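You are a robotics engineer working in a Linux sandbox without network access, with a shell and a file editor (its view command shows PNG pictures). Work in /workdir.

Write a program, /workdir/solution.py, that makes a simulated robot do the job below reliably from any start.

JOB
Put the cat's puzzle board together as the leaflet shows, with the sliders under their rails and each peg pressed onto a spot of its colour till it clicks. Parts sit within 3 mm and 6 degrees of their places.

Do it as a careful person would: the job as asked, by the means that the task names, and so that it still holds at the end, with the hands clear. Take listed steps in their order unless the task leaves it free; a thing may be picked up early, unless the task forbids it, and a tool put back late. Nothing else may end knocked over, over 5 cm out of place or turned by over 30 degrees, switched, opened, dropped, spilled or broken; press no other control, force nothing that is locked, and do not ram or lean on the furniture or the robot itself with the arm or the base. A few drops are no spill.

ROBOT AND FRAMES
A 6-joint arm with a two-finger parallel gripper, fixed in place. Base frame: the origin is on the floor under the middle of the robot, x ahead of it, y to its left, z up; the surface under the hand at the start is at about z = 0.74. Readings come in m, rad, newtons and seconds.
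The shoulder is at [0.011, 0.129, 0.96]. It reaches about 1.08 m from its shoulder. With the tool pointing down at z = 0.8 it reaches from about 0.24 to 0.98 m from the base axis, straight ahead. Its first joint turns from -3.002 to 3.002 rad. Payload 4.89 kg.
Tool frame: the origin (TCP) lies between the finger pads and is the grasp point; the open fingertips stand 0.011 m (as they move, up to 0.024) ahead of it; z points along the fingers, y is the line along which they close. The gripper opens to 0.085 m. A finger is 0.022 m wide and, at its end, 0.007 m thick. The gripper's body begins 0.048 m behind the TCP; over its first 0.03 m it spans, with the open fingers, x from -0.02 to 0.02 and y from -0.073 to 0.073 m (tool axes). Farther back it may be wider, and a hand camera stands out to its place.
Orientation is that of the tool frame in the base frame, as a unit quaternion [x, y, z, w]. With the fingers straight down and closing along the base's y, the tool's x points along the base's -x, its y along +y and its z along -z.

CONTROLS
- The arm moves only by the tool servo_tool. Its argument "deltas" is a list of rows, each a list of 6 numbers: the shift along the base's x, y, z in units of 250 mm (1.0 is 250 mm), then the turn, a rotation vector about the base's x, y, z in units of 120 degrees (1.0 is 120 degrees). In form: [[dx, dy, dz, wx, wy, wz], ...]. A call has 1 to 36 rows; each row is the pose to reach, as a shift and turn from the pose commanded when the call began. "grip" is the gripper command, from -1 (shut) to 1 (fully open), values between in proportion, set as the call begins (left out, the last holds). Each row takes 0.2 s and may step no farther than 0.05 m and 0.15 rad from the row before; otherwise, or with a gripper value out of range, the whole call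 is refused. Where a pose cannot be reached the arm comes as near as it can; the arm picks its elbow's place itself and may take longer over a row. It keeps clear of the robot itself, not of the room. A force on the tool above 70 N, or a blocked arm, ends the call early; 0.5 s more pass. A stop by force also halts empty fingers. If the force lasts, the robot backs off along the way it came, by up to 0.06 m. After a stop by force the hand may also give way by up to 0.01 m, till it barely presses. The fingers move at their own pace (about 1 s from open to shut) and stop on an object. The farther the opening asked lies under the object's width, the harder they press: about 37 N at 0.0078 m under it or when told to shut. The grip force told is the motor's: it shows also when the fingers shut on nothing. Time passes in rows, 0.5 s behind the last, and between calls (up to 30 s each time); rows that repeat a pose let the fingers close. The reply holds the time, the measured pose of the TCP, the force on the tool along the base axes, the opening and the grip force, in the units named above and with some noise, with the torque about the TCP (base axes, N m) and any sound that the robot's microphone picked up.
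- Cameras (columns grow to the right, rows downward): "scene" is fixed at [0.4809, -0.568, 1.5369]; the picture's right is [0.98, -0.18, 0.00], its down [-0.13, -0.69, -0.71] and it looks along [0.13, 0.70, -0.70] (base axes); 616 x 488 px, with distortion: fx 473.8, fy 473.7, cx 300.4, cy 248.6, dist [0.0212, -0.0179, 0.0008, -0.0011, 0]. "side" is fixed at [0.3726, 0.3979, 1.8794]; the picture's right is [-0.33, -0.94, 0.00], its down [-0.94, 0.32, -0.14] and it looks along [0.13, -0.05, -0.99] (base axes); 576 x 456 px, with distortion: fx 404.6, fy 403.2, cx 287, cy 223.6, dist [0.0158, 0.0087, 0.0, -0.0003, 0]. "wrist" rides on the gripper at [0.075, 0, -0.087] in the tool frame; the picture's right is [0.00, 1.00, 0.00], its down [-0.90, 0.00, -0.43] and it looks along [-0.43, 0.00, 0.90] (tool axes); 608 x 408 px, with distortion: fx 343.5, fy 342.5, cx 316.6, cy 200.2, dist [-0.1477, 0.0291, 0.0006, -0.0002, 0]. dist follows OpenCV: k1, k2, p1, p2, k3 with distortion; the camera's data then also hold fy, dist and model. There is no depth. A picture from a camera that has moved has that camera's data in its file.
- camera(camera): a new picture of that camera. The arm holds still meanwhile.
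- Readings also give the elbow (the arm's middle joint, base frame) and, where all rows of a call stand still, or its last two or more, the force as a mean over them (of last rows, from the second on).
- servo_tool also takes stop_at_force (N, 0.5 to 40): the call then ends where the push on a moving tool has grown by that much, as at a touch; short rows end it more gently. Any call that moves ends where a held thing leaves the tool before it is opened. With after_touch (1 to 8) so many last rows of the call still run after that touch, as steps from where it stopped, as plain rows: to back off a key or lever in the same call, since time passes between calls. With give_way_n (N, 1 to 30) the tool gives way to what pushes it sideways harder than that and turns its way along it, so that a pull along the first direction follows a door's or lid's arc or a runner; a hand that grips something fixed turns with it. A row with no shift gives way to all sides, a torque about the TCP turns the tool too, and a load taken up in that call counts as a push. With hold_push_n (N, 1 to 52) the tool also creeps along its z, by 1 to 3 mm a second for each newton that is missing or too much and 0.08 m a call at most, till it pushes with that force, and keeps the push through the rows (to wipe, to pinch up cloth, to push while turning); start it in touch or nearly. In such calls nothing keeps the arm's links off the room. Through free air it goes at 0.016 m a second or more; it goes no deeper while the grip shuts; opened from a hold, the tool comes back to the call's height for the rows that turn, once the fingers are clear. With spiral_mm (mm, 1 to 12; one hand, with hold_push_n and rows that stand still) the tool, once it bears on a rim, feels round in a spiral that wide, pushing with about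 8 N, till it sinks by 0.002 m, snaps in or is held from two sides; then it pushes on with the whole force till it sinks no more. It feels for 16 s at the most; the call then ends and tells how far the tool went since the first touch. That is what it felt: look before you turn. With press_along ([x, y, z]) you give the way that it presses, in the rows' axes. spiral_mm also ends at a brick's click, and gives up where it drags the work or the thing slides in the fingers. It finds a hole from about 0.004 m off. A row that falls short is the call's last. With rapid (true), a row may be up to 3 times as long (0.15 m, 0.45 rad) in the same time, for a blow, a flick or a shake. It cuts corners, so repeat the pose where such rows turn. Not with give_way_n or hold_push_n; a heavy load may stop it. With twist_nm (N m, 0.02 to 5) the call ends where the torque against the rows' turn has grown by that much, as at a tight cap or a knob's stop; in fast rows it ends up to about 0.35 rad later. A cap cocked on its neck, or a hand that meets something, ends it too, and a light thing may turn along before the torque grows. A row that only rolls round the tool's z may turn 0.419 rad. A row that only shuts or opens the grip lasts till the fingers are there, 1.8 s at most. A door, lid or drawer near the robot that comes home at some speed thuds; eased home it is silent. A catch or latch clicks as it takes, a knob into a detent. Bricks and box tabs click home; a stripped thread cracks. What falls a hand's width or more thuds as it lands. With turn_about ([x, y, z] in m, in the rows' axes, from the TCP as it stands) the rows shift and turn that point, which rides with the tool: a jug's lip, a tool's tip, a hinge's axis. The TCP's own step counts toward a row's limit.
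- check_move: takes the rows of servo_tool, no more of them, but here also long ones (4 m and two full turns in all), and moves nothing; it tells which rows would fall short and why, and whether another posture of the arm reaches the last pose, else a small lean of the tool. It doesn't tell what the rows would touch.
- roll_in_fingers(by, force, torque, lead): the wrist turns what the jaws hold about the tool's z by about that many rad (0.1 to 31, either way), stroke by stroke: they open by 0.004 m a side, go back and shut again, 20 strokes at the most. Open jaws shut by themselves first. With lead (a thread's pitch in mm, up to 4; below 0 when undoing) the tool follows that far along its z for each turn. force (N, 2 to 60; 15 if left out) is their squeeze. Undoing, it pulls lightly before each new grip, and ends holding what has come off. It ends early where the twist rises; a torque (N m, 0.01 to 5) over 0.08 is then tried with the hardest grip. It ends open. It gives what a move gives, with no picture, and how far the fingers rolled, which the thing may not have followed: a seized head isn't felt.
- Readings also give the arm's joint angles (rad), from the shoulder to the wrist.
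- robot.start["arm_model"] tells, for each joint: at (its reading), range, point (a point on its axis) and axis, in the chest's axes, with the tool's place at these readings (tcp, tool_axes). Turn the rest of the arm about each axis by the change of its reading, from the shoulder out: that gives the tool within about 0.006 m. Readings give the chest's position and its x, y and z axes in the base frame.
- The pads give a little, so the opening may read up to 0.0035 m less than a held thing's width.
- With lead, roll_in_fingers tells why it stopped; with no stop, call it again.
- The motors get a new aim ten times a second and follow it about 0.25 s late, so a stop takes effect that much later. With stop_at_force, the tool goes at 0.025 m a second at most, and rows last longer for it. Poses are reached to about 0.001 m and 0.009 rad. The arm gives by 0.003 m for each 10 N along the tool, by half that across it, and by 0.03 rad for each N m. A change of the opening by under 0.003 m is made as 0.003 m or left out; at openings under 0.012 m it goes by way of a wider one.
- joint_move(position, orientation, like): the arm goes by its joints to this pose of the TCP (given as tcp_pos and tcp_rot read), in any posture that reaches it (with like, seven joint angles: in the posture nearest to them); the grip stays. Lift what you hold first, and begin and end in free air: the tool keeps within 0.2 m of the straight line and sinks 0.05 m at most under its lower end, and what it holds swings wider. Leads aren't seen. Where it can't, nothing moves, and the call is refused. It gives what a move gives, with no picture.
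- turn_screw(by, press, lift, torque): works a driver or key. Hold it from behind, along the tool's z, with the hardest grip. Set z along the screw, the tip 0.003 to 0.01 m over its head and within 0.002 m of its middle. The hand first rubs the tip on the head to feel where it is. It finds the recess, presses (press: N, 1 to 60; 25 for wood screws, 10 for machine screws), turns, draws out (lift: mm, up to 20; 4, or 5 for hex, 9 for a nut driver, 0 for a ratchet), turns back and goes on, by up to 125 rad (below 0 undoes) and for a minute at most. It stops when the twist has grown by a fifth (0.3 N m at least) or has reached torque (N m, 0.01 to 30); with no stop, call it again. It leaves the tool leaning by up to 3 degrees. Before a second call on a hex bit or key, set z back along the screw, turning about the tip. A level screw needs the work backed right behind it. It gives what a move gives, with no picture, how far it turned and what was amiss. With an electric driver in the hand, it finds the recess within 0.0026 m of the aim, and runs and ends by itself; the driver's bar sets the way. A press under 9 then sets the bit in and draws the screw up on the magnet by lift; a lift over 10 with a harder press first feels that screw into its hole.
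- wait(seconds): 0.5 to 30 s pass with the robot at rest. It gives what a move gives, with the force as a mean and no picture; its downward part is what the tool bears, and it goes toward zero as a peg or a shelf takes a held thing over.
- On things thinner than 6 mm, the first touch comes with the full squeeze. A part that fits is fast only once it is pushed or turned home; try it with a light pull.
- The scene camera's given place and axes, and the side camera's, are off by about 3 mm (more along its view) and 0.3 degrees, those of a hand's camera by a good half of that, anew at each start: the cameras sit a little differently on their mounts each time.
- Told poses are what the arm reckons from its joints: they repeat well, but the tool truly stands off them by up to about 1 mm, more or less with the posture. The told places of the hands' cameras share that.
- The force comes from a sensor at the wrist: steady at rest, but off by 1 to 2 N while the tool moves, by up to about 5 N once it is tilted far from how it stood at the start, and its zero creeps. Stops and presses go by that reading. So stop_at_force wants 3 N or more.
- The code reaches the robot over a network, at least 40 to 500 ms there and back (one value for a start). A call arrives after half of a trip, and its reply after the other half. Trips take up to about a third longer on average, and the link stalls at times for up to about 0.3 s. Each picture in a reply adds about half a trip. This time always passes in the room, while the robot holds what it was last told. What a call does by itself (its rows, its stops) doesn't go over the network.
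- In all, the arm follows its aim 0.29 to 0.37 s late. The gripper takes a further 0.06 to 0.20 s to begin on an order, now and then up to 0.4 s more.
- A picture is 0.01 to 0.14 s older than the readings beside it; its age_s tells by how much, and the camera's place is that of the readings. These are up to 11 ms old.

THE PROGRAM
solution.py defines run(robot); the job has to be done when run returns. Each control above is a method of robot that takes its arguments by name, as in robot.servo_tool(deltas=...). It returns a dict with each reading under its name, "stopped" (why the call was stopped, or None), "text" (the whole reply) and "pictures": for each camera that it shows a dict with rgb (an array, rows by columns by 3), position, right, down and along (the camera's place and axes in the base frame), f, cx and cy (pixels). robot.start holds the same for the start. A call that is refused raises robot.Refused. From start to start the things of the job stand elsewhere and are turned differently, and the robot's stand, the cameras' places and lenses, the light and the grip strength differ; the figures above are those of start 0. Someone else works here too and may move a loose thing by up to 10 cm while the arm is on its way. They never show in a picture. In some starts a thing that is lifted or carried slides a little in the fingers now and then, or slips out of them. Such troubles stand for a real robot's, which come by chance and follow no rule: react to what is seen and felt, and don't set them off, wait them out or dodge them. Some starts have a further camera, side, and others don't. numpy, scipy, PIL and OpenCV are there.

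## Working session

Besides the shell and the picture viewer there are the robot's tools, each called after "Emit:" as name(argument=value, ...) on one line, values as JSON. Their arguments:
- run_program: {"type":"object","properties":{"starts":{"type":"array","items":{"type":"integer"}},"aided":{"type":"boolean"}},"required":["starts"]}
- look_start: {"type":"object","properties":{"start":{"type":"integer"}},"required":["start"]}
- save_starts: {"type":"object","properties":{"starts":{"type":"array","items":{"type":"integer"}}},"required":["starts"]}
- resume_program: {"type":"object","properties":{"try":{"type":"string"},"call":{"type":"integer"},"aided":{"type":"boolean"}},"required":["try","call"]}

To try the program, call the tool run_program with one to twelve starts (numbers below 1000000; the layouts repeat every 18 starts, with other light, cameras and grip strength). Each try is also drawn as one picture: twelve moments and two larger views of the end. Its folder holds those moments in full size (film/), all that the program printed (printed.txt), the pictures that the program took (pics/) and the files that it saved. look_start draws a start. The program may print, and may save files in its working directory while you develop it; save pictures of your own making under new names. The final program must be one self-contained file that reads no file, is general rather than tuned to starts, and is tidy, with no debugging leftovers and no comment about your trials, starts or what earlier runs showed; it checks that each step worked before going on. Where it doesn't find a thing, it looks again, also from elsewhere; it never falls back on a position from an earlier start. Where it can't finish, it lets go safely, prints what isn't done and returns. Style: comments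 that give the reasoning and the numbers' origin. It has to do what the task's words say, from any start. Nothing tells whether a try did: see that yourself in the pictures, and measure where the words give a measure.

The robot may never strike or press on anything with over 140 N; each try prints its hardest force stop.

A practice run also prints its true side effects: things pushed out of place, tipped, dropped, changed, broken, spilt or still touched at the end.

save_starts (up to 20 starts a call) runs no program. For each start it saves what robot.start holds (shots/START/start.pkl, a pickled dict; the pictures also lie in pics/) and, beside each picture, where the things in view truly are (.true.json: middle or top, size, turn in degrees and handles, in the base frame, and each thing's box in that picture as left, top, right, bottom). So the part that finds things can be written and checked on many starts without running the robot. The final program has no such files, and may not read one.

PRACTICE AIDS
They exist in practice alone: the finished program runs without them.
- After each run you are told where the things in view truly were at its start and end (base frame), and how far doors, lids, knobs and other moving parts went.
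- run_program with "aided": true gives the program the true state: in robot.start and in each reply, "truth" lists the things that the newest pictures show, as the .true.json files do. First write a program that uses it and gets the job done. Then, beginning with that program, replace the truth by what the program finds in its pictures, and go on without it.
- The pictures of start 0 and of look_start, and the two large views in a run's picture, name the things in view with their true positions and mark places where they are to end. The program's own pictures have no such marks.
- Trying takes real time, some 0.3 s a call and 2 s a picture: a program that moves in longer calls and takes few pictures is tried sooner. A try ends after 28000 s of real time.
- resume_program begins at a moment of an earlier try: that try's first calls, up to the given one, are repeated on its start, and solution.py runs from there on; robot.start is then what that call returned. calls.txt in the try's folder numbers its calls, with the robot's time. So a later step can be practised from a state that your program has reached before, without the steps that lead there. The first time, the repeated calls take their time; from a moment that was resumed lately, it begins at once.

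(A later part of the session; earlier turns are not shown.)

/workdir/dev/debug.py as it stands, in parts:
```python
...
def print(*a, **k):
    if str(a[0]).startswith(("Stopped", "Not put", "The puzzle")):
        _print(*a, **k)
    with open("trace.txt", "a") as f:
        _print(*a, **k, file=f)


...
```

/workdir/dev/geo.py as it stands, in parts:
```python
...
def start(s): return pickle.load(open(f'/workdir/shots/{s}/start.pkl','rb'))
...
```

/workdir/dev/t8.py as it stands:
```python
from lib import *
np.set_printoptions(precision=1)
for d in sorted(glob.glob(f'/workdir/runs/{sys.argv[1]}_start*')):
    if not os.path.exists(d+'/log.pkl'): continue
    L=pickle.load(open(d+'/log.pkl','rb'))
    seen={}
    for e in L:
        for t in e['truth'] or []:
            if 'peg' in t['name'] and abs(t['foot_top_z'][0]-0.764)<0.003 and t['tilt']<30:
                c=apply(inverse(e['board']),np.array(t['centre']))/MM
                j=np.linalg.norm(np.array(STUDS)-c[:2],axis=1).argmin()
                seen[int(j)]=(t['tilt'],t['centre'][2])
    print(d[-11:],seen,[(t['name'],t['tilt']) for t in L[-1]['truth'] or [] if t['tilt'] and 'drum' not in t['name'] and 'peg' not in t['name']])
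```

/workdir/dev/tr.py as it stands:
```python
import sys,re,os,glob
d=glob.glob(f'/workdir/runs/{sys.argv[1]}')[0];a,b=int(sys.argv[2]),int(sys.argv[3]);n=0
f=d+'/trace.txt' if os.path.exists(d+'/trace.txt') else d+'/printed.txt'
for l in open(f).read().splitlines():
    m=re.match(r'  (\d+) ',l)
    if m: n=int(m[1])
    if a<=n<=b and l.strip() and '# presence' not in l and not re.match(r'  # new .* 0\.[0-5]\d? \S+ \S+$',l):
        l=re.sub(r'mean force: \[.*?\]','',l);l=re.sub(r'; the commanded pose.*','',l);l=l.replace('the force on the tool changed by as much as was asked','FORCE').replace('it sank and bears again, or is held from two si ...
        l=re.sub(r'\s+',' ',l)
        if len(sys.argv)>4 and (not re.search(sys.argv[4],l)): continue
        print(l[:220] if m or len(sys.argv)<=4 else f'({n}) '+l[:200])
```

```bash
cd /workdir; for d in runs/009_start*; do awk -v d=$d '/^==/{cur=$0} /spiral_mm/ && cur ~ /peg/ {print substr(d,10), substr(cur,4,6), prev; print "      ", $0} {if ($0 ~ /# touch/) prev=$0}' $d/trace.txt; done | sed -e "s/{'hold_push_n': //; s/'spiral_mm': //; s/the tool went since the first touch/went/; s/it sank and bears again, or is held from two sides/SANK/; s/mean force: \[[^]]*\]//; s/; the commanded pose.*|/|/" | cut -c1-260 | head -120; python dev/t8.py 009
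```

```text
start0 teal p   # touch  d=[0.5 0.3 9.9] r=[ 0. -0.  0.]
         207 t=420.9 rows 10 15, 3} p=[762.3 176.8 796.8] F=[0.1, -0.4, 1.0] o=21.6/36.5  | went: [-0.0011, 0.0002, -0.0053] | stopped in row 10: SANK; the commanded pose is now the measured one
start0 teal p   # touch  d=[-0.4  0.3  5.8] r=[ 0. -0.  0.]
         246 t=500.0 rows 10 15, 3} p=[758.4 252.1 800.5] F=[-0.8, 0.3, 0.4] o=21.6/37.2  | went: [0.0012, 0.0019, -0.0011] | stopped in row 10: SANK; the commanded pose is now the measured one
start0 teal p   # touch  d=[0.3 0.5 6.2] r=[0. 0. 0.]
         337 t=678.4 rows 10 15, 3} p=[750.7 326.3 801.4] F=[-1.4, -0.5, 0.4] o=22.1/37.2  | went: [0.0004, 0.002, -0.0008] | stopped in row 10: SANK; the commanded pose is now the measured one
start0 orange   # touch  d=[-0.3 -0.4  6.2] r=[ 0. -0. -0.]
         391 t=783.5 rows 10 15, 3} p=[764.6 139.6 809.1] F=[-0.4, 0.6, 0.5] o=20.9/36.6  | went: [-0.0013, -0.0008, -0.0011] | stopped in row 10: SANK; the commanded pose is now the measured one
start0 orange   # touch  d=[-0.3  0.8  9.5] r=[-0.  0. -0.]
         432 t=874.5 rows 10 15, 3} p=[757.9 216.1 808.5] F=[-0.7, 0.1, 1.0] o=20.9/37.1  | went: [-0.0024, 0.0007, -0.0031] | stopped in row 10: SANK; the commanded pose is now the measured one
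start0 orange   # touch  d=[-0.7  0.4 11. ] r=[ 0.  0. -0.]
         493 t=1008.8 rows 10 15, 3} p=[750.4 288.5 810.8] F=[1.6, 0.3, -0.1] o=20.9/36.9  | went: [-0.0028, 0.0004, -0.003] | stopped in row 10: SANK; the commanded pose is now the measured one
start10 teal p   # touch  d=[-0.2 -0.5  9.7] r=[ 0.  0. -0.]
         191 t=361.3 rows 10 15, 3} p=[793.1  98.4 797.1] F=[0.3, 0.0, 0.2] o=22.0/43.8  | went: [0.0012, 0.0006, -0.0062] | heard: snap | stopped in row 10: SANK; the commanded pose is now the measured one
start10 teal p   # touch  d=[-0.5 -1.   9.5] r=[ 0.  0. -0.]
         230 t=440.7 rows 10 15, 3} p=[791.2  24.3 800.6] F=[0.5, -0.6, 1.0] o=22.0/43.5  | went: [-0.0005, 0.0001, -0.004] | stopped in row 10: SANK; the commanded pose is now the measured one
start10 teal p   # touch  d=[ 0.2 -0.6  6.6] r=[-0.  0.  0.]
         284 t=542.4 rows 10 15, 3} p=[791.  -50.9 800.9] F=[-0.4, 0.0, 2.0] o=22.0/43.3  | went: [-0.0018, -0.0009, -0.0009] | stopped in row 10: SANK; the commanded pose is now the measured one
start10 orange   # touch  d=[ 0.  -0.2  7.6] r=[ 0. -0.  0.]
         376 t=714.2 rows 10 15, 3} p=[788.8 134.5 810.5] F=[0.5, -0.9, -0.6] o=20.8/44.4  | went: [-0.0026, -0.0005, -0.0006] | stopped in row 10: SANK; the commanded pose is now the measured one
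start10 orange   # touch  d=[-0.2 -0.6  9.8] r=[ 0. -0.  0.]
         431 t=810.7 rows 10 15, 3} p=[789.6  60.7 809.2] F=[0.1, -0.5, 1.5] o=20.8/44.4  | went: [-0.0009, -0.0004, -0.0034] | stopped in row 10: SANK; the commanded pose is now the measured one
start10 orange   # touch  d=[-0.7 -0.5  9.2] r=[ 0. -0. -0.]
         471 t=890.3 rows 10 15, 3} p=[791.6 -12.2 808.7] F=[-1.5, -0.6, 1.0] o=20.8/44.0  | went: [0.0012, 0.0, -0.0025] | stopped in row 10: SANK; the commanded pose is now the measured one
start11 teal p   # touch  d=[-0.4 -0.5  9.3] r=[ 0.  0. -0.]
         159 t=278.1 rows 10 15, 3} p=[842.1 147.7 789.7] F=[0.0, -0.3, 0.2] o=21.6/36.7  | went: [-0.0004, -0.0005, -0.0077] | heard: snap | stopped in row 10: SANK; the commanded pose is now the measured one
start11 teal p   # touch  d=[-0.4 -0.8  6.4] r=[ 0. -0.  0.]
         197 t=346.3 rows 10 15, 3} p=[843.1  73.2 800.7] F=[-0.1, 0.4, 1.9] o=21.6/36.8  | went: [0.0002, -0.0013, -0.0012] | stopped in row 10: SANK; the commanded pose is now the measured one
start11 teal p   # touch  d=[-0.2 -0.4  6.2] r=[-0.  0. -0.]
         251 t=439.1 rows 10 15, 3} p=[844.2   0.3 800.6] F=[-1.4, 0.7, 2.6] o=22.1/36.4  | went: [0.0012, 0.0006, -0.0013] | stopped in row 10: SANK; the commanded pose is now the measured one
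start11 orange   # touch  d=[-0.6 -0.5  9.5] r=[ 0.  0. -0.]
         291 t=516.3 rows 10 15, 3} p=[840.9 187.1 808.7] F=[0.8, 0.3, 1.0] o=21.3/36.9  | went: [-0.0021, 0.0011, -0.0026] | stopped in row 10: SANK; the commanded pose is now the measured one
start11 orange   # touch  d=[-0.2 -0.7  9.4] r=[ 0.  0. -0.]
         361 t=636.1 rows 10 15, 3} p=[840.8 112.1 808.9] F=[0.3, 0.2, 1.1] o=20.7/37.1  | went: [-0.0013, 0.0011, -0.0042] | stopped in row 10: SANK; the commanded pose is now the measured one
start11 orange   # touch  d=[ 0.4 -0.   9.7] r=[-0.  0.  0.]
         415 t=730.5 rows 10 15, 3} p=[843.3  37.8 809. ] F=[-0.9, 0.1, 1.3] o=20.7/36.6  | went: [0.0, 0.0002, -0.0027] | stopped in row 10: SANK; the commanded pose is now the measured one
start12 teal p   # touch  d=[ 0.6 -0.4  5.8] r=[ 0.  0. -0.]
         168 t=293.6 rows 10 15, 3} p=[771.9  34.  797.2] F=[-0.2, -0.3, 1.1] o=22.0/37.7  | went: [0.0015, -0.0003, -0.0005] | stopped in row 10: SANK; the commanded pose is now the measured one
start12 teal p   # touch  d=[-0.2 -0.4  6.1] r=[ 0.  0. -0.]
         223 t=385.6 rows 10 15, 3} p=[766.3 -39.4 800.5] F=[-0.5, -0.1, 0.3] o=21.6/37.9  | went: [0.0016, 0.0004, -0.0012] | stopped in row 10: SANK; the commanded pose is now the measured one
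start12 teal p   # touch  d=[0.7 0.3 9.1] r=[0. 0. 0.]
         284 t=489.6 rows 10 15, 3} p=[ 757.  -113.2  789.9] F=[0.7, -0.4, -6.7] o=21.6/38.4  | went: [-0.0013, -0.0002, -0.0069] | heard: snap | stops so far: 1, the hardest at 70 N | stopped in row 10: SANK; the commanded pose is now the measured one
start12 orange   # touch  d=[ 0.2 -0.3  5.2] r=[0. 0. 0.]
         336 t=581.1 rows 10 15, 3} p=[775.6  71.2 804.8] F=[-0.2, -0.3, 1.2] o=20.8/37.5  | went: [0.001, 0.0004, -0.0043] | heard: snap | stops so far: 1, the hardest at 70 N | stopped in row 10: SANK; the commanded pose is now the measured one
start12 orange   # touch  d=[0.5 0.1 9.9] r=[-0.  0.  0.]
         373 t=647.6 rows 10 15, 3} p=[766.5  -2.9 808.3] F=[0.3, 0.2, 1.1] o=20.8/37.7  | went: [-0.0008, -0.0004, -0.0039] | stops so far: 1, the hardest at 70 N | stopped in row 10: SANK; the commanded pose is now the measured one
start13 teal p   # touch  d=[-0.2 -0.6  6.6] r=[-0.  0.  0.]
         153 t=341.0 rows 10 15, 3} p=[ 712.  -150.6  797.6] F=[-0.1, 0.3, 0.3] o=22.0/46.8  | went: [-0.001, -0.0012, -0.0024] | stopped in row 10: SANK; the commanded pose is now the measured one
start13 teal p   # touch  d=[ 0.  -0.7 10. ] r=[0. 0. 0.]
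         208 t=456.2 rows 10 15, 3} p=[718.8 -77.  800.9] F=[0.9, -0.3, 1.1] o=21.7/46.7  | went: [-0.0013, -0.0005, -0.0029] | stopped in row 10: SANK; the commanded pose is now the measured one
start13 teal p   # touch  d=[ 0.3 -0.1 24.3] r=[ 0. -0. -0.]
         262 t=570.0 rows 10 15, 3} p=[722.8  -0.2 814.6] F=[-1.1, 0.0, 1.1] o=21.7/47.1  | went: [-0.005, 0.0022, -0.0056] | stopped in row 10: SANK; the commanded pose is now the measured one
start14 teal p   # touch  d=[0.  0.4 4.2] r=[-0.  0. -0.]
         175 t=344.0 rows 10 15, 3} p=[843.3 172.9 796.4] F=[1.1, 1.1, 0.9] o=21.9/46.4  | went: [-0.0004, -0.0001, -0.0048] | heard: snap | stopped in row 10: SANK; the commanded pose is now the measured one
start14 teal p   # touch  d=[0.6 0.6 6.3] r=[ 0. -0.  0.]
         228 t=448.7 rows 10 15, 3} p=[842.4 100.6 801.4] F=[0.2, 0.6, 1.1] o=21.9/46.5  | went: [0.0002, 0.0015, -0.0007] | stopped in row 10: SANK; the commanded pose is now the measured one
start14 teal p   # touch  d=[0.  0.4 9.6] r=[ 0. -0.  0.]
         283 t=555.2 rows 10 15, 3} p=[840.9  24.8 794.7] F=[0.1, 0.3, 1.6] o=21.9/45.6  | went: [-0.0009, 0.0, -0.0034] | stopped in row 10: SANK; the commanded pose is now the measured one
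start14 orange   # touch  d=[-0.   0.1  5.2] r=[ 0.  0. -0.]
         323 t=639.1 rows 10 15, 3} p=[843.7 211.1 805.3] F=[0.8, 0.8, 0.5] o=20.7/45.4  | went: [0.0004, 0.0019, -0.004] | heard: snap | stopped in row 10: SANK; the commanded pose is now the measured one
start14 orange   # touch  d=[0.3 0.7 6.2] r=[0. 0. 0.]
         360 t=714.1 rows 10 15, 3} p=[840.4 137.6 809.1] F=[1.1, 1.5, 2.2] o=20.7/45.4  | went: [-0.0021, 0.0018, -0.0012] | stopped in row 10: SANK; the commanded pose is now the measured one
start14 orange   # touch  d=[0.  0.3 6.3] r=[ 0.  0. -0.]
         414 t=812.0 rows 10 15, 3} p=[841.4  62.6 808.9] F=[-1.1, 0.7, 1.7] o=20.7/45.7  | went: [0.0009, 0.0002, -0.0006] | stopped in row 10: SANK; the commanded pose is now the measured one
start16 teal p   # touch  d=[-0.1  0.8  6.4] r=[-0. -0.  0.]
         159 t=276.1 rows 10 15, 3} p=[667.4  45.4 801.1] F=[-0.1, -0.1, 0.2] o=21.5/41.0  | went: [0.0003, 0.001, -0.0011] | stopped in row 10: SANK; the commanded pose is now the measured one
start16 teal p   # touch  d=[0.3 0.3 9.7] r=[-0.  0.  0.]
         215 t=370.8 rows 10 15, 3} p=[740.1  46.  796.3] F=[0.9, 0.0, 1.0] o=22.0/41.7  | went: [-0.0009, -0.0009, -0.0066] | heard: snap | stopped in row 10: SANK; the commanded pose is now the measured one
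start16 teal p   # touch  d=[0.9 0.  6.2] r=[0. 0. 0.]
         268 t=464.6 rows 10 15, 3} p=[813.9  47.7 798. ] F=[-0.5, -0.4, 0.2] o=21.5/41.4  | went: [-0.0009, 0.0, -0.0006] | stopped in row 10: SANK; the commanded pose is now the measured one
start16 orange   # touch  d=[0.3 0.1 8.1] r=[0. 0. 0.]
         307 t=533.9 rows 10 15, 3} p=[630.4  44.4 808.6] F=[0.3, -0.8, 1.2] o=20.8/41.9  | went: [0.0013, 0.0008, -0.0034] | stopped in row 10: SANK; the commanded pose is now the measured one
start16 orange   # touch  d=[0.6 0.1 6.7] r=[ 0.  0. -0.]
         345 t=595.0 rows 10 15, 3} p=[702.4  46.1 809.3] F=[0.0, -0.1, -0.5] o=20.8/42.4  | went: [-0.0004, 0.0007, -0.0005] | stopped in row 10: SANK; the commanded pose is now the measured one
start16 orange   # touch  d=[0.4 0.3 6.8] r=[-0.  0. -0.]
         384 t=660.7 rows 10 15, 3} p=[776.8  47.7 809.8] F=[0.5, -0.9, -1.0] o=20.8/42.0  | went: [0.0005, 0.0008, -0.0006] | stopped in row 10: SANK; the commanded pose is now the measured one
start2 teal p   # touch  d=[-0.3  0.2 -2.4] r=[-0.  0. -0.]
         139 t=254.3 rows 10 15, 3} p=[820.9 157.2 787.6] F=[0.1, -1.4, 1.8] o=19.5/35.2  | went: [-0.003, -0.0023, 0.0] | stopped in row 10: SANK; the commanded pose is now the measured one
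start2 teal p   # touch  d=[-0.7  0.2  9.9] r=[ 0.  0. -0.]
         244 t=436.1 rows 10 15, 3} p=[821.1 158.7 797.3] F=[0.2, -1.1, 1.3] o=21.6/40.1  | went: [0.0012, -0.0006, -0.0053] | stopped in row 10: SANK; the commanded pose is now the measured one
start2 teal p   # touch  d=[ 0.9 -0.4  5.9] r=[0. 0. 0.]
         300 t=533.2 rows 10 15, 3} p=[819.4  83.8 797.5] F=[0.2, -0.2, 0.0] o=21.6/39.9  | went: [-0.0012, -0.0008, -0.0005] | stopped in row 10: SANK; the commanded pose is now the measured one
start2 teal p   # touch  d=[0.2 0.4 9.6] r=[ 0.  0. -0.]
         355 t=624.1 rows 10 15, 3} p=[819.1  10.  789.8] F=[1.3, -1.2, 0.4] o=21.6/39.8  | went: [0.0, 0.0, -0.006] | heard: snap | stopped in row 10: SANK; the commanded pose is now the measured one
start2 orange   # touch  d=[ 0.4 -0.4  6.3] r=[ 0. -0.  0.]
         408 t=718.6 rows 10 15, 3} p=[825.1 192.1 808.9] F=[1.1, -0.2, -0.6] o=21.3/39.9  | went: [0.004, -0.0027, -0.0012] | stopped in row 10: SANK; the commanded pose is now the measured one
start2 orange   # touch  d=[ 0.4 -0.6  6.6] r=[-0. -0. -0.]
         462 t=814.2 rows 10 15, 3} p=[827.  116.1 809.3] F=[0.0, -1.3, 0.7] o=20.7/39.6  | went: [0.004, -0.0022, -0.001] | stopped in row 10: SANK; the commanded pose is now the measured one
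start2 orange   # touch  d=[ 0.5 -0.3  5. ] r=[ 0. -0.  0.]
         501 t=883.4 rows 10 15, 3} p=[823.4  43.5 804.8] F=[-0.2, -0.9, -0.3] o=20.7/39.3  | went: [0.0, 0.0013, -0.0046] | heard: snap | stopped in row 10: SANK; the commanded pose is now the measured one
start4 teal p   # touch  d=[ 0.  -0.5  5.7] r=[0. 0. 0.]
         155 t=355.9 rows 10 15, 3} p=[ 786.3 -143.1  800.5] F=[-1.2, 0.0, 1.8] o=22.0/37.9  | went: [0.0008, 0.001, -0.0013] | stopped in row 10: SANK; the commanded pose is now the measured one
start4 teal p   # touch  d=[-0.1 -0.2  6.2] r=[ 0.  0. -0.]
         210 t=479.6 rows 10 15, 3} p=[ 711.8 -151.4  800. ] F=[-1.1, -0.4, 1.9] o=21.6/38.3  | went: [0.0003, 0.0008, -0.0013] | stopped in row 10: SANK; the commanded pose is now the measured one
start4 teal p   # touch  d=[-0.5  0.6  5.4] r=[ 0.  0. -0.]
         267 t=614.5 rows 10 15, 3} p=[ 637.6 -158.6  792.2] F=[-1.0, -0.3, 1.8] o=21.6/37.9  | went: [-0.0002, 0.0013, -0.0055] | heard: snap | stopped in row 10: SANK; the commanded pose is now the measured one
start4 orange   # touch  d=[-0.   0.   6.1] r=[ 0. -0.  0.]
         306 t=701.4 rows 10 15, 3} p=[ 822.1 -140.   809.5] F=[-1.3, 0.3, 2.2] o=20.8/37.5  | went: [-0.0002, -0.0022, -0.0008] | stopped in row 10: SANK; the commanded pose is now the measured one
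start4 orange   # touch  d=[-0.2 -0.2  6.4] r=[0. 0. 0.]
         345 t=788.4 rows 10 15, 3} p=[ 748.9 -146.9  809.4] F=[-0.9, -0.9, 2.0] o=20.8/37.9  | went: [0.0003, 0.0011, -0.0009] | stopped in row 10: SANK; the commanded pose is now the measured one
start4 orange   # touch  d=[-0.3 -0.   6.1] r=[ 0. -0. -0.]
         384 t=873.6 rows 10 15, 3} p=[ 675.4 -155.   809.2] F=[-1.3, -0.4, 3.0] o=20.8/37.6  | went: [0.0003, 0.0012, -0.0007] | stopped in row 10: SANK; the commanded pose is now the measured one
start5 teal p   # touch  d=[-0.3 -0.1  9.7] r=[0. 0. 0.]
         161 t=309.5 rows 10 15, 3} p=[829.8 269.8 796.1] F=[0.7, -0.7, 1.5] o=21.7/43.9  | went: [-0.001, -0.0006, -0.0033] | stopped in row 10: SANK; the commanded pose is now the measured one
start5 teal p   # touch  d=[0.3 0.2 6.1] r=[ 0. -0. -0.]
         202 t=384.5 rows 10 15, 3} p=[825.5 197.4 800.9] F=[0.3, -0.3, 0.4] o=22.0/44.3  | went: [0.001, 0.0005, -0.0011] | stopped in row 10: SANK; the commanded pose is now the measured one
start5 teal p   # touch  d=[0.2 0.3 6.4] r=[ 0.  0. -0.]
         257 t=483.7 rows 10 15, 3} p=[818.9 125.5 801.4] F=[0.5, 0.2, 0.5] o=21.7/43.9  | went: [0.0, 0.0025, -0.0005] | stopped in row 10: SANK; the commanded pose is now the measured one
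start5 orange   # touch  d=[0.  0.2 6. ] r=[ 0.  0. -0.]
         311 t=583.8 rows 10 15, 3} p=[829.1 309.4 808.6] F=[0.2, -1.1, 1.6] o=20.7/43.8  | went: [-0.0036, 0.0009, -0.001] | stopped in row 10: SANK; the commanded pose is now the measured one
start5 orange   # touch  d=[-0.1 -0.3  5.9] r=[-0.  0.  0.]
         350 t=656.9 rows 10 15, 3} p=[826.5 232.8 808.8] F=[0.1, 0.8, 1.0] o=20.7/43.7  | went: [0.0019, -0.0023, -0.0008] | stopped in row 10: SANK; the commanded pose is now the measured one
start5 orange   # touch  d=[-0.3 -0.4  6.7] r=[ 0. -0.  0.]
         390 t=731.9 rows 10 15, 3} p=[822.8 158.7 806.8] F=[-0.2, 0.3, 0.9] o=20.3/44.0  | went: [0.0027, 0.0003, -0.0047] | heard: snap | stopped in row 10: SANK; the commanded pose is now the measured one
start6 teal p   # touch  d=[-0.4  0.1  6.1] r=[-0.  0. -0.]
         181 t=365.2 rows 10 15, 3} p=[741.3 145.4 794.3] F=[-0.3, 0.7, 0.6] o=21.6/41.7  | went: [-0.001, -0.0015, -0.0007] | stopped in row 10: SANK; the commanded pose is now the measured one
start6 teal p   # touch  d=[0.6 0.8 6.2] r=[ 0. -0. -0.]
         237 t=474.7 rows 10 15, 3} p=[743.3  73.9 801.2] F=[0.0, 0.9, 0.8] o=22.1/41.7  | went: [0.0015, 0.0012, -0.0011] | stopped in row 10: SANK; the commanded pose is now the measured one
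start6 teal p   # touch  d=[-0.2  0.1  6.2] r=[ 0. -0.  0.]
         292 t=583.0 rows 10 15, 3} p=[739.4  -1.5 794.4] F=[0.4, 0.4, 1.7] o=21.6/42.5  | went: [-0.0015, 0.0007, -0.0007] | stopped in row 10: SANK; the commanded pose is now the measured one
/009_start0 {5: (0, 0.781), 2: (0, 0.793)} []
009_start10 {1: (1, 0.782), 0: (0, 0.793)} [('notched upright', 1), ('notched upright', 2)]
009_start11 {5: (0, 0.781), 2: (0, 0.793)} [('notched upright', 2)]
009_start12 {3: (0, 0.781), 0: (4, 0.794)} []
009_start13 {1: (0, 0.781)} []
009_start14 {3: (0, 0.781), 0: (2, 0.794)} []
009_start16 {5: (0, 0.781), 0: (1, 0.793)} []
/009_start2 {5: (0, 0.781), 0: (1, 0.793)} []
/009_start4 {1: (0, 0.781), 2: (0, 0.793)} []
/009_start5 {3: (0, 0.781), 0: (2, 0.793)} []
/009_start6 {3: (0, 0.781), 4: (0, 0.793)} []
/009_start8 {1: (0, 0.781), 0: (1, 0.793)} []
```

```bash
cd /workdir; for s in 10 17 13 2 18 15 9 7; do echo "== $s"; awk '/^==/{cur=$0; first=1} /^  [0-9]+ /{n=$1} /# TRUE held/{tr=$0} /# touch/ && cur ~ /peg/ && first {first=0; print n, substr(cur,4,6), $0, substr(tr,14,90)}' runs/010_start$s/trace.txt | grep -v 'd=\[[^]]* [567]\.[0-9]*\] r' | grep -E 'peg d=\[ ?-?[0-9]\.' | cut -c1-190; done
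cp solution.py dev/solution_010.py
cat > solution.py <<'E'
import numpy as np
def run(robot):
    def show(tag, r):
        extra = " | ".join(l for l in r["text"].splitlines() if not l.startswith(("time","tcp_","ft_force","wrist_torque","opening","finger_force","joint","elbow","chest","truth")))
        print(tag, r["time"], np.round((np.array(r["tcp_pos"])-p0)*1000,1), r["ft_force"], r["opening"], extra[:260])
        return np.array(r["tcp_pos"])
    def truth():
        r = robot.camera(camera="wrist")
        for t in r["truth"]:
            if "peg" in t["name"] and np.linalg.norm(np.array(t["centre"][:2])-p0[:2])<0.02: print("   ", t["name"], t["centre"], t["tilt"])
    p0 = np.array(robot.start["tcp_pos"])
    truth()
    p = show("spiral", robot.servo_tool(deltas=[[0]*6]*10, hold_push_n=4, spiral_mm=2, press_along=[0,0,-1]))
    truth()
    d = (p0-p)*(0.5,0.5,0)/0.25
    p = show("back", robot.servo_tool(deltas=[[*d,0,0,0]]))
    truth()
    p = show("press", robot.servo_tool(deltas=[[0,0,-k*0.0045/0.25,0,0,0] for k in (1,2,3,4)], stop_at_force=40))
    truth()
    p = show("open", robot.servo_tool(deltas=[[0]*6], grip=-0.2))
    truth()
E
```

```text
== 10
193 teal p   # touch  d=[ 0.2 -0.7  9.2] r=[ 0. -0. -0.]  teal peg d=[ -0.4  72.9 -38.9] in tool [ 0.4 72.9 38.9] tilt 0 for 0
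252 teal p   # touch  d=[-0.1 -0.9  9.4] r=[ 0. -0.  0.]  teal peg d=[ -0.2  73.3 -39.1] in tool [52.  51.6 39.1] tilt 0 for 0
309 teal p   # touch  d=[ 0.2 -0.1  9.1] r=[-0. -0. -0.]  teal peg d=[ -0.1  73.8 -39.2] in tool [-52.   52.3  39.2] tilt 0 for 0
418 orange   # touch  d=[-0.1 -0.2  9. ] r=[0. 0. 0.]  orange peg d=[0.3 0.3 0.1] in tool [-0.4 -0.1 -0.1] tilt 0 for 0
519 orange   # touch  d=[-0.2  0.3  9.5] r=[0. 0. 0.]  orange peg d=[ 0.4  0.8 -0.1] in tool [0.5 0.7 0.1] tilt 0 for 0
739 orange   # touch  d=[-0.2 -0.2 10. ] r=[0. 0. 0.]  orange peg d=[ -0.2 148.  -38.5] in tool [128.1  74.1  38.5] tilt 0 for 0
== 17
227 teal p   # touch  d=[-0.3 -0.5  8.9] r=[ 0.  0. -0.]  teal peg d=[-0.3 -0.1 -0.5] in tool [ 0.3 -0.2  0.5] tilt 0 for 0
269 orange   # touch  d=[-0.2 -0.1 10. ] r=[ 0.  0. -0.]  orange peg d=[-0.1 -0.3 -0.1] in tool [ 0.3 -0.1  0.1] tilt 0 for 0
== 13
== 2
268 teal p   # touch  d=[-0.  -0.5 10.1] r=[ 0. -0. -0.]  teal peg d=[ 0.3 -0.2  0.6] in tool [-0.2  0.3 -0.6] tilt 0 for 0
324 orange   # touch  d=[ 0.6  0.1 10.1] r=[ 0.  0. -0.]  orange peg d=[-0.3  0.8  0.3] in tool [-0.6  0.7 -0.3] tilt 0 for 0
== 18
281 teal p   # touch  d=[-0.6 -0.2  9.6] r=[ 0. -0.  0.]  teal peg d=[0.6 0.6 0.1] in tool [ 0.5  0.7 -0.1] tilt 0 for 0
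407 orange   # touch  d=[-0.4  0.9  9.3] r=[ 0. -0. -0.]  orange peg d=[ 0.7 -1.1 -0.2] in tool [ 0.7 -1.1  0.2] tilt 0 for 0
488 orange   # touch  d=[-0.5 -0.3  9. ] r=[0. 0. 0.]  orange peg d=[ 0.1  0.3 -0.3] in tool [0.2 0.3 0.3] tilt 1 for 0
== 15
390 orange   # touch  d=[ 0.5 -0.2 10.4] r=[0. 0. 0.]  orange peg d=[ 0.1 -0.5  0.2] in tool [ 0.4 -0.4 -0.2] tilt 1 for 0
== 9
152 teal p   # touch  d=[-1.  -0.4  9.6] r=[ 0.  0. -0.]  teal peg d=[-0.3  0.9  0. ] in tool [ 0.9 -0.1 -0. ] tilt 0 for 0
265 teal p   # touch  d=[-0.1 -0.1  9.5] r=[ 0.  0. -0.]  teal peg d=[-1.2 -0.1 -0.1] in tool [ 1.2 -0.1  0.1] tilt 0 for 0
323 teal p   # touch  d=[-0.4 -0.6  9.6] r=[0. 0. 0.]  teal peg d=[-0.8  1.2 -0.2] in tool [1.4 0.3 0.2] tilt 0 for 0
== 7
243 teal p   # touch  d=[-0.2  0.2  9.5] r=[ 0.  0. -0.]  teal peg d=[ -1.4  74.2 -39.5] in tool [19.4 71.7 39.5] tilt 0 for 0
302 teal p   # touch  d=[ 0.2 -0.2  8.8] r=[0. 0. 0.]  teal peg d=[ -1.2  73.8 -39.1] in tool [52.2 52.2 39.1] tilt 0 for 0
544 orange   # touch  d=[-0.4  0.3 10.2] r=[-0.  0. -0.]  orange peg d=[ 0.3  0.6 -2.1] in tool [0.4 0.5 2.1] tilt 0 for 0
626 orange   # touch  d=[-0.6  0.4  6. ] r=[0. 0. 0.]  orange peg d=[ 0.1 -0.1  0.1] in tool [ 0.1 -0.1 -0.1] tilt 0 for 0
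664 orange   # touch  d=[-0.  -0.2  9.8] r=[0. 0. 0.]  orange peg d=[ -2.1  73.8 -38.7] in tool [64.3 36.2 38.7] tilt 0 for 0
```

Emit:
resume_program(try="010_start10", call=418, aided=true)

```text
start 10: the program ran to its end; ended at 775 s after 9 calls; force stops 0; side effects: none; picture: runs/011_start10/film.png
truly, at the start (base frame, m): puzzle board middle [0.79, 0.0, 0.758], turned -90.0 degrees; red slider middle [0.833, -0.507, 0.753], turned -101.0 degrees; yellow slider middle [0.615, -0.212, 0.753], turned -72.0 degrees; blue slider middle [1.039, -0.406, 0.753], turned -120.0 degrees; stop pin middle [0.819, -0.201, 0.761], turned -172.0 degrees; notched upright middle [0.581, 0.077, 0.782], turned -59.0 degrees; notched upright middle [0.868, 0.221, 0.782], turned -129.0 degrees; notched upright middle [0.804, 0.301, 0.782], turned -36.0 degrees; green treat drum middle [0.988, 0.317, 0.759], turned 35.0 degrees; purple treat drum middle [0.725, 0.226, 0.759], turned -20.0 degrees; treat cup middle [0.62, 0.163, 0.758], turned -177.0 degrees; cup cover middle [0.879, -0.319, 0.755], turned 15.0 degrees; treat cup middle [0.625, 0.347, 0.758], turned -27.0 degrees; cup cover middle [0.716, -0.238, 0.755], turned -89.0 degrees; tall orange peg middle [0.931, -0.127, 0.75], turned -86.0 degrees; short teal peg middle [0.605, -0.125, 0.75], turned -124.0 degrees
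truly, at the end (base frame, m): puzzle board middle [0.79, 0.0, 0.758], turned -90.0 degrees; red slider middle [0.727, 0.104, 0.777], turned -91.0 degrees; yellow slider middle [0.727, 0.054, 0.777], turned -90.0 degrees; blue slider middle [0.727, 0.002, 0.777], turned -90.0 degrees; stop pin middle [0.726, -0.048, 0.768], turned -156.0 degrees; notched upright middle [0.581, 0.077, 0.782], turned -59.0 degrees; notched upright middle [0.868, 0.221, 0.782], turned -129.0 degrees; notched upright middle [0.804, 0.301, 0.782], turned -36.0 degrees; green treat drum middle [0.988, 0.317, 0.759], turned 35.0 degrees; purple treat drum middle [0.725, 0.226, 0.759], turned -20.0 degrees; treat cup middle [0.62, 0.163, 0.758], turned -177.0 degrees; cup cover middle [0.879, -0.319, 0.755], turned 15.0 degrees; treat cup middle [0.625, 0.347, 0.758], turned -27.0 degrees; cup cover middle [0.716, -0.238, 0.755], turned -89.0 degrees; tall orange peg middle [0.792, 0.135, 0.793], turned 83.0 degrees; short teal peg middle [0.792, 0.098, 0.781], turned -179.0 degrees
    tall orange peg [0.792, 0.135, 0.802] 0
spiral 768.4 [-0.5  0.1  0. ] [0.5, -0.5, 1.7] 0.0208 mean force: [-0.76, -0.96, 3.86] | the tool went since the first touch: [-0.0005, 0.0001, 0.0] | stopped in row 10: it sank and bears again, or is held from two sides; the commanded pose is now the measured one
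    tall orange peg [0.792, 0.135, 0.802] 1
back 769.8 [-0.5  0.1  0.1] [0.5, 0.0, 1.9] 0.0208 
    tall orange peg [0.792, 0.135, 0.802] 1
press 771.8 [ 0.   0.2 -9. ] [-4.4, 0.1, 19.2] 0.0208 heard: snap
    tall orange peg [0.792, 0.135, 0.793] 0
open 774.4 [ 0.   0.3 -9. ] [-0.5, -1.0, 0.7] 0.0344 mean force: [-0.66, -0.85, 0.63]
    tall orange peg [0.792, 0.135, 0.793] 0
```

Emit:
resume_program(try="010_start17", call=269, aided=true)

```text
start 17: the program ran to its end; ended at 469 s after 9 calls; force stops 0; side effects: none; picture: runs/012_start17/film.png
truly, at the start (base frame, m): puzzle board middle [0.672, 0.011, 0.758], turned -100.0 degrees; red slider middle [0.572, -0.602, 0.753], turned -9.0 degrees; yellow slider middle [0.481, -0.232, 0.753], turned 71.0 degrees; blue slider middle [0.827, -0.325, 0.753], turned 94.0 degrees; stop pin middle [0.743, -0.351, 0.761], turned 134.0 degrees; notched upright middle [0.614, 0.228, 0.782], turned 100.0 degrees; notched upright middle [0.676, 0.351, 0.782], turned -57.0 degrees; notched upright middle [0.897, 0.373, 0.782], turned 5.0 degrees; green treat drum middle [0.89, 0.156, 0.759], turned 45.0 degrees; purple treat drum middle [0.494, 0.11, 0.759], turned 113.0 degrees; treat cup middle [0.551, 0.338, 0.758], turned -81.0 degrees; cup cover middle [0.708, -0.269, 0.755], turned -127.0 degrees; treat cup middle [0.545, 0.247, 0.758], turned -97.0 degrees; cup cover middle [0.644, -0.444, 0.755], turned 104.0 degrees; tall orange peg middle [0.624, -0.24, 0.75], turned -30.0 degrees; short teal peg middle [0.831, -0.429, 0.75], turned -167.0 degrees
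truly, at the end (base frame, m): puzzle board middle [0.671, 0.011, 0.758], turned -100.0 degrees; red slider middle [0.626, 0.125, 0.777], turned 80.0 degrees; yellow slider middle [0.618, 0.076, 0.777], turned 80.0 degrees; blue slider middle [0.608, 0.025, 0.777], turned 80.0 degrees; stop pin middle [0.6, -0.025, 0.768], turned 155.0 degrees; notched upright middle [0.614, 0.228, 0.782], turned 100.0 degrees; notched upright middle [0.676, 0.351, 0.782], turned -57.0 degrees; notched upright middle [0.897, 0.373, 0.782], turned 5.0 degrees; green treat drum middle [0.89, 0.156, 0.759], turned 45.0 degrees; purple treat drum middle [0.494, 0.11, 0.759], turned 113.0 degrees; treat cup middle [0.551, 0.338, 0.758], turned -81.0 degrees; cup cover middle [0.708, -0.269, 0.755], turned -127.0 degrees; treat cup middle [0.545, 0.247, 0.758], turned -97.0 degrees; cup cover middle [0.644, -0.444, 0.755], turned 104.0 degrees; tall orange peg middle [0.696, 0.144, 0.793], turned -137.0 degrees; short teal peg middle [0.664, -0.038, 0.781], turned -13.0 degrees
    tall orange peg [0.697, 0.144, 0.803] 0
spiral 464.3 [-1.4 -0.2 -4.1] [-1.0, -0.5, 0.9] 0.0207 mean force: [0.15, 0.61, 4.11] | the tool went since the first touch: [-0.0013, -0.0002, -0.0027] | stopped in row 10: it sank and bears again, or is held from two sides; the commanded pose is now the measured one
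    tall orange peg [0.696, 0.144, 0.798] 1
back 465.3 [-1.2 -0.1 -4.1] [-3.2, -1.6, 0.5] 0.0207 
    tall orange peg [0.696, 0.144, 0.798] 1
press 466.9 [-0.8  0.  -9.7] [-9.6, -0.1, 27.1] 0.0207 heard: snap
    tall orange peg [0.696, 0.144, 0.793] 0
open 469.0 [-0.8  0.1 -9.6] [0.3, -0.2, 0.7] 0.0343 mean force: [0.4, -0.34, 0.52]
    tall orange peg [0.696, 0.144, 0.793] 0
```

Emit:
resume_program(try="010_start9", call=265, aided=true)

```text
start 9: the program ran to its end; ended at 472 s after 9 calls; force stops 0; side effects: none; picture: runs/013_start9/film.png
truly, at the start (base frame, m): puzzle board middle [0.838, 0.084, 0.758], turned -89.0 degrees; red slider middle [1.044, -0.3, 0.753], turned 95.0 degrees; yellow slider middle [0.764, -0.404, 0.753], turned 171.0 degrees; blue slider middle [0.975, -0.371, 0.753], turned -18.0 degrees; stop pin middle [0.637, 0.163, 0.761], turned -179.0 degrees; notched upright middle [0.766, 0.322, 0.782], turned 30.0 degrees; notched upright middle [0.974, 0.092, 0.782], turned 178.0 degrees; notched upright middle [0.972, 0.281, 0.782], turned -54.0 degrees; green treat drum middle [0.668, 0.384, 0.759], turned 107.0 degrees; purple treat drum middle [0.694, 0.544, 0.759], turned -35.0 degrees; treat cup middle [0.949, 0.346, 0.758], turned 79.0 degrees; cup cover middle [0.835, -0.238, 0.755], turned -121.0 degrees; treat cup middle [0.669, 0.221, 0.758], turned 151.0 degrees; cup cover middle [0.655, 0.087, 0.755], turned -116.0 degrees; tall orange peg middle [0.746, -0.319, 0.75], turned 76.0 degrees; short teal peg middle [0.779, -0.156, 0.75], turned 50.0 degrees
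truly, at the end (base frame, m): puzzle board middle [0.838, 0.084, 0.758], turned -89.0 degrees; red slider middle [0.772, 0.186, 0.777], turned 91.0 degrees; yellow slider middle [0.773, 0.136, 0.777], turned -89.0 degrees; blue slider middle [0.774, 0.083, 0.777], turned 90.0 degrees; stop pin middle [0.775, 0.035, 0.768], turned 167.0 degrees; notched upright middle [0.766, 0.322, 0.782], turned 30.0 degrees; notched upright middle [0.974, 0.092, 0.782], turned 178.0 degrees; notched upright middle [0.972, 0.281, 0.782], turned -54.0 degrees; green treat drum middle [0.668, 0.384, 0.759], turned 107.0 degrees; purple treat drum middle [0.694, 0.544, 0.759], turned -35.0 degrees; treat cup middle [0.949, 0.346, 0.758], turned 79.0 degrees; cup cover middle [0.835, -0.238, 0.755], turned -121.0 degrees; treat cup middle [0.669, 0.221, 0.758], turned 151.0 degrees; cup cover middle [0.655, 0.087, 0.755], turned -116.0 degrees; tall orange peg middle [0.746, -0.319, 0.75], turned 76.0 degrees; short teal peg middle [0.839, 0.108, 0.786], turned -177.0 degrees
    short teal peg [0.839, 0.108, 0.79] 0
spiral 466.6 [-0.2 -0.3 -0.7] [0.3, 0.6, 1.2] 0.0218 mean force: [-0.67, 0.05, 3.36] | the tool went since the first touch: [-0.0002, -0.0003, 0.0] | stopped in row 10: it sank and bears again, or is held from two sides; the commanded pose is now the measured one
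    short teal peg [0.839, 0.108, 0.79] 1
back 467.7 [-0.2 -0.2 -0.7] [-0.3, 0.1, 1.6] 0.0218 
    short teal peg [0.839, 0.108, 0.79] 1
press 469.4 [ 0.7 -0.3 -6. ] [-4.9, 0.4, 23.7] 0.0218 
    short teal peg [0.841, 0.108, 0.785] 5
open 471.8 [ 0.7 -0.3 -6.5] [-0.1, 0.1, 0.3] 0.0344 mean force: [-0.4, -0.03, 0.44]
    short teal peg [0.839, 0.108, 0.786] 0
```

Emit:
resume_program(try="010_start18", call=407, aided=true)

```text
start 18: the program ran to its end; ended at 724 s after 9 calls; force stops 0; side effects: none; picture: runs/014_start18/film.png
truly, at the start (base frame, m): puzzle board middle [0.756, 0.275, 0.758], turned 95.0 degrees; red slider middle [0.635, -0.235, 0.753], turned 100.0 degrees; yellow slider middle [0.592, -0.073, 0.753], turned -174.0 degrees; blue slider middle [0.534, 0.01, 0.753], turned 111.0 degrees; stop pin middle [0.561, 0.211, 0.761], turned -42.0 degrees; notched upright middle [0.777, 0.518, 0.782], turned 13.0 degrees; notched upright middle [0.833, 0.574, 0.782], turned -147.0 degrees; notched upright middle [0.681, 0.526, 0.782], turned -60.0 degrees; green treat drum middle [0.6, 0.543, 0.759], turned -66.0 degrees; purple treat drum middle [0.668, 0.645, 0.759], turned -11.0 degrees; treat cup middle [0.589, 0.363, 0.758], turned -66.0 degrees; cup cover middle [0.681, -0.024, 0.755], turned -8.0 degrees; treat cup middle [0.511, 0.659, 0.758], turned -171.0 degrees; cup cover middle [0.556, 0.115, 0.755], turned -109.0 degrees; tall orange peg middle [0.824, 0.049, 0.75], turned -28.0 degrees; short teal peg middle [0.777, -0.183, 0.75], turned -145.0 degrees
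truly, at the end (base frame, m): puzzle board middle [0.756, 0.275, 0.758], turned 95.0 degrees; red slider middle [0.829, 0.177, 0.777], turned 95.0 degrees; yellow slider middle [0.824, 0.227, 0.777], turned -85.0 degrees; blue slider middle [0.819, 0.278, 0.777], turned 95.0 degrees; stop pin middle [0.816, 0.328, 0.768], turned -37.0 degrees; notched upright middle [0.777, 0.518, 0.782], turned 13.0 degrees; notched upright middle [0.833, 0.574, 0.782], turned -147.0 degrees; notched upright middle [0.681, 0.526, 0.782], turned -60.0 degrees; green treat drum middle [0.6, 0.543, 0.759], turned -66.0 degrees; purple treat drum middle [0.668, 0.645, 0.759], turned -11.0 degrees; treat cup middle [0.589, 0.363, 0.758], turned -66.0 degrees; cup cover middle [0.681, -0.024, 0.755], turned -8.0 degrees; treat cup middle [0.511, 0.659, 0.758], turned -171.0 degrees; cup cover middle [0.556, 0.115, 0.755], turned -109.0 degrees; tall orange peg middle [0.76, 0.214, 0.793], turned -107.0 degrees; short teal peg middle [0.75, 0.324, 0.781], turned 31.0 degrees
    tall orange peg [0.76, 0.213, 0.803] 1
spiral 718.7 [ 0.3  2.2 -1.7] [-0.6, 0.4, 4.6] 0.0209 mean force: [-0.47, 0.36, 3.55] | the tool went since the first touch: [0.0003, 0.0021, -0.0016]
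    tall orange peg [0.761, 0.216, 0.801] 5
back 719.8 [ 0.1  2.  -1.8] [0.9, 3.1, 4.1] 0.0209 
    tall orange peg [0.76, 0.216, 0.801] 5
press 721.6 [-0.1  1.1 -9.9] [-7.5, -2.5, 23.3] 0.0209 heard: snap
    tall orange peg [0.76, 0.214, 0.793] 2
open 723.9 [ 0.   1.1 -9.9] [-0.1, 0.1, 0.1] 0.0344 mean force: [-0.24, 0.19, 0.23]
    tall orange peg [0.76, 0.214, 0.793] 2
```

```bash
cd /workdir; python dev/tr.py 010_start2 492 560 | cut -c1-200 | grep -v 'grip: 1.0\|picture$\|judge .* slider\|judge stop'; echo; python dev/tr.py 010_start1 196 204 | cut -c1-200
```

```text
 492 t=829.8 rows 2 p=[883.6 188.6 853.4] F=[0.9, -0.7, -0.9] o=14.1/40.0 
 # TRUE held upright d=[ -1.2 0.4 -19.6] in tool [ 4.6 0.4 19.1] tilt 14 for 0
 # board d=[-0. -0.2 0. ] r=[0. 0. 0.1] 0.99 157.0
 494 t=831.1 rows 1 p=[883.6 188.6 853.3] F=[1.2, -0.7, -1.0] o=14.1/39.3 
 495 t=832.9 rows 12 {saf: 5} p=[883.7 188.5 838.7] F=[1.3, -0.8, -0.1] o=14.1/39.9 row 6: FORCE
 # touch d=[ 0.3 0.1 32.4] r=[ 0. -0. 0.]
 496 t=847.6 rows 10 {hold_push_n: 10, spiral_mm: 3} p=[875.3 185.8 836. ] F=[-0.7, -0.8, 7.3] o=14.1/39.6 | went: [-0.0081, -0.0025, -0.0027]
 # pushed 29.7
 497 t=848.5 rows 1 p=[875.6 186.2 836. ] F=[2.5, -2.0, -0.6] o=14.1/39.9 
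 498 t=849.8 rows 2 {saf: 4} p=[875. 187.7 836.1] F=[0.4, 0.8, -1.5] o=14.1/40.1 row 2: FORCE
 499 t=850.7 rows 1 p=[875.3 186.9 836.2] F=[-0.9, 2.0, -0.9] o=14.1/39.5 
 500 t=852.1 rows 1 {grip: -0.39} p=[875.4 185.9 836.6] F=[0.9, 0.0, -1.5] o=26.1/0.1 
 501 t=853.2 rows 2 p=[875.5 185.7 862.1] F=[0.5, -1.1, -1.6] o=26.1/0.0 
 502 t=854.2 rows 1 p=[875.2 185.5 875.5] F=[-0.1, -0.9, -1.3] o=26.1/0.0 
 504 t=857.7 rows 2 p=[881.8 193.8 874.4] F=[0.7, -1.2, -1.0] o=85.2/0.1 
 # board d=[-0.4 1.4 0. ] r=[0. 0. 0.2] 0.93 194.0
 # judge upright d=[ 0.1 2. 10. ] r=[0. 0. 0.] 0.06 9.98
Setback: the upright doesnt sit in its place
 508 t=863.5 rows 4 p=[880.9 183. 940.3] F=[0.6, -0.5, -1.4] o=85.2/0.1 
 # board d=[ 0.2 -0. 0. ] r=[ 0. 0. -0.1] 0.89 901.0
 # judge upright d=[-0.6 -1.5 15. ] r=[0. 0. 0.] 0.24 15.05
 # judge upright d=[-0.2 -0.2 15.7] r=[0. 0. 0.] 0.3 15.68
 # judge upright d=[ 0.3 -0.3 16. ] r=[0. 0. 0.] 0.28 16.03
 # board d=[-0. 0.2 0. ] r=[ 0. 0. -0.] 0.86 736.0
 # judge upright d=[-0.7 -3.5 -5.5] r=[0. 0. 0.] 0.07 -5.52
 # judge upright d=[-1.9 -0.6 9.9] r=[0. 0. 0.] 0.07 9.86
 # judge upright d=[-0.3 -0. 17. ] r=[0. 0. 0.] 0.27 16.95
 # new upright at [893.6 189.5 759.2] tilt 36 0.76 0.96 1.0
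== upright t=884.3 call 520 cost 2.4 w 14 tilt 16>20 last False at [894. 189. 759.]
 # pick upright d=[0.2 0.3 0. ] r=[ 0. 0. -0.2]
 523 t=895.0 rows 1 {grip: -0.44} p=[834.5 190.7 890.7] F=[1.1, -1.1, -0.6] o=23.7/0.1 
 524 t=896.0 rows 1 p=[853.5 191. 868.6] F=[1.2, -1.1, -1.7] o=23.7/0.0 
 525 t=898.8 rows 10 {saf: 7} p=[853.5 190.9 824.1] F=[0.3, 0.6, -1.2] o=23.7/0.0 
 526 t=900.1 rows 1 {grip: -1.0} p=[853.5 190.8 824.2] F=[1.1, -0.1, -0.9] o=14.1/39.7 
 527 t=901.8 rows 5 {saf: 4} p=[853.6 191. 843.8] F=[0.6, -0.5, -1.4] o=14.1/39.9 
 528 t=903.2 rows 3 p=[853.5 190.8 905. ] F=[0.9, -0.9, -1.4] o=14.1/39.5 
 529 t=906.3 rows 12 p=[ 689.2 -178.4 850.3] F=[0.8, -0.2, -0.6] o=14.1/39.2 
 530 t=907.5 rows 2 p=[ 689.7 -178.1 845.8] F=[0.6, -0.3, -0.9] o=14.1/39.8 
 # TRUE held upright d=[-0. 0.8 0. ] in tool [-0.5 0.6 -0.2] tilt 0 for 0
 532 t=910.0 rows 17 {saf: 5} p=[ 690.3 -178.2 816.5] F=[0.8, -0.3, 0.8] o=14.1/40.4 row 8: FORCE
 # down d=[0.6 0.1 0.2] r=[ 0. -0. 0.]
 533 t=911.2 rows 1 {grip: -0.39} p=[ 690.3 -178.2 816.5] F=[0.4, -0.5, -0.3] o=26.1/0.0 
 534 t=912.3 rows 2 p=[ 690.1 -178.2 841.2] F=[0.1, -1.0, -0.9] o=26.1/0.0 
== upright t=912.3 call 534 cost 0.1 w 44 tilt 0>0 last True at [ 686. -182. 740.]
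 535 t=913.5 rows 1 p=[ 690.2 -178. 869.3] F=[0.3, -0.6, -1.4] o=26.1/0.0 
 # pick upright d=[0.2 1.1 0. ] r=[ 0. 0. -0.]
 539 t=921.4 rows 1 {grip: 0.27} p=[ 685.9 -181.5 875.6] F=[0.9, -1.1, -0.7] o=54.3/0.0 
 540 t=922.4 rows 1 p=[ 685.9 -180.7 845.4] F=[0.1, -0.8, -0.4] o=54.3/0.1 
 541 t=924.9 rows 9 {saf: 7} p=[ 686.1 -180.8 805.2] F=[1.5, -0.5, 0.0] o=54.3/0.0 
 542 t=926.9 rows 1 {grip: -1.0} p=[ 686.1 -180.8 805.4] F=[1.3, -0.6, 0.5] o=44.1/39.0 
 543 t=928.0 rows 2 p=[ 686.3 -180.7 836.6] F=[0.4, -0.6, -1.0] o=44.1/39.0 
 544 t=933.1 rows 22 p=[842.5 110.3 924.7] F=[0.3, -1.3, -0.6] o=44.1/39.9 
 545 t=935.3 rows 7 p=[885.5 189.4 867.1] F=[0.8, -0.5, -0.7] o=44.1/39.1 
 546 t=936.4 rows 2 p=[885.5 189.4 859.8] F=[0.2, 0.2, -0.4] o=44.1/39.5 
 # TRUE held upright d=[-0.5 1.4 -2.9] in tool [-1.4 0.5 2.9] tilt 0 for 0
 # board d=[-0.1 -0.2 0. ] r=[0. 0. 0.1] 0.9 78.0
 548 t=937.7 rows 1 p=[885.4 189.4 859.8] F=[0.2, -0.1, -0.5] o=44.1/39.0 
 549 t=940.7 rows 12 {saf: 5} p=[885.4 189.1 815.3] F=[0.5, -0.5, 0.4] o=44.1/39.2 row 12: FORCE
 # touch d=[ 0.1 -0.6 2.9] r=[-0. 0. 0.]
 550 t=946.7 rows 10 {hold_push_n: 10, spiral_mm: 3} p=[886.1 189.1 815.5] F=[0.3, -0.2, 0.4] o=44.1/39.2 | went: [0.0008, 0.0, 0.0002] | row 10: SANK
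 # pushed 3.1
 551 t=947.8 rows 1 {grip: 0.32} p=[886.1 189. 814.5] F=[0.9, -0.2, -0.8] o=56.1/0.0 
 552 t=948.9 rows 2 p=[886.5 189.3 840.1] F=[1.0, -0.8, -1.7] o=56.1/0.2 
 553 t=949.9 rows 1 p=[886.8 189. 863.7] F=[0.3, -0.3, 0.0] o=56.1/0.0 
 # board d=[-0.2 0.2 0. ] r=[0. 0. 0.1] 0.97 187.0
 # judge upright d=[-0.1 0.1 -0.2] r=[0. 0. 0.] 0.91 -0.2
== upright t=956.0 call 557 cost 1.1 w 14 tilt 20>20 last True at [1023. 248. 740.]
 # pick upright d=[0.1 0.4 0. ] r=[ 0. 0. -0.2]
 560 t=961.7 rows 1 {grip: -0.44} p=[996.4 232.8 867.7] F=[0.7, -0.6, -0.8] o=24.0/0.1 

 196 t=341.7 rows 1 {grip: -0.25} p=[622. 110. 842.4] F=[-0.1, 0.4, 0.3] o=31.6/0.0 
 197 t=342.8 rows 2 p=[622.7 109.9 798.2] F=[0.0, 0.2, 0.4] o=31.6/0.1 
 198 t=344.7 rows 6 {saf: 7} p=[622.8 109.9 772.7] F=[-0.2, 0.1, 0.7] o=31.6/0.0 
 199 t=346.2 rows 1 {grip: -1.0} p=[622.8 109.9 772.7] F=[-0.3, 0.1, 1.0] o=22.1/43.1 
 200 t=347.5 rows 2 p=[622.5 109.8 804.5] F=[-0.1, 0.5, -0.1] o=22.1/44.0 
 201 t=349.6 rows 7 p=[810.3 128.4 870.6] F=[-0.7, 0.3, 0.3] o=19.3/40.0 
 202 t=350.9 rows 3 p=[810. 128.2 835.5] F=[-0.4, 0.3, 0.7] o=19.3/39.5 
 203 picture
 # TRUE held teal peg d=[ 0.2 74.8 -38.8] in tool [-0.1 74.8 38.8] tilt 0 for 0
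 # board d=[ 0. -0.1 0. ] r=[ 0. 0. -0.] 0.97 234.0
 # held d=[0. 0. 0.] r=[0. 0. 0.] 0.0 0.0 0.0 0.0
Setback: the teal peg has shifted in the jaws
 204 t=352.9 rows 5 {saf: 4} p=[809.8 128.1 855.3] F=[0.1, 0.6, 0.2] o=19.3/39.2 
```

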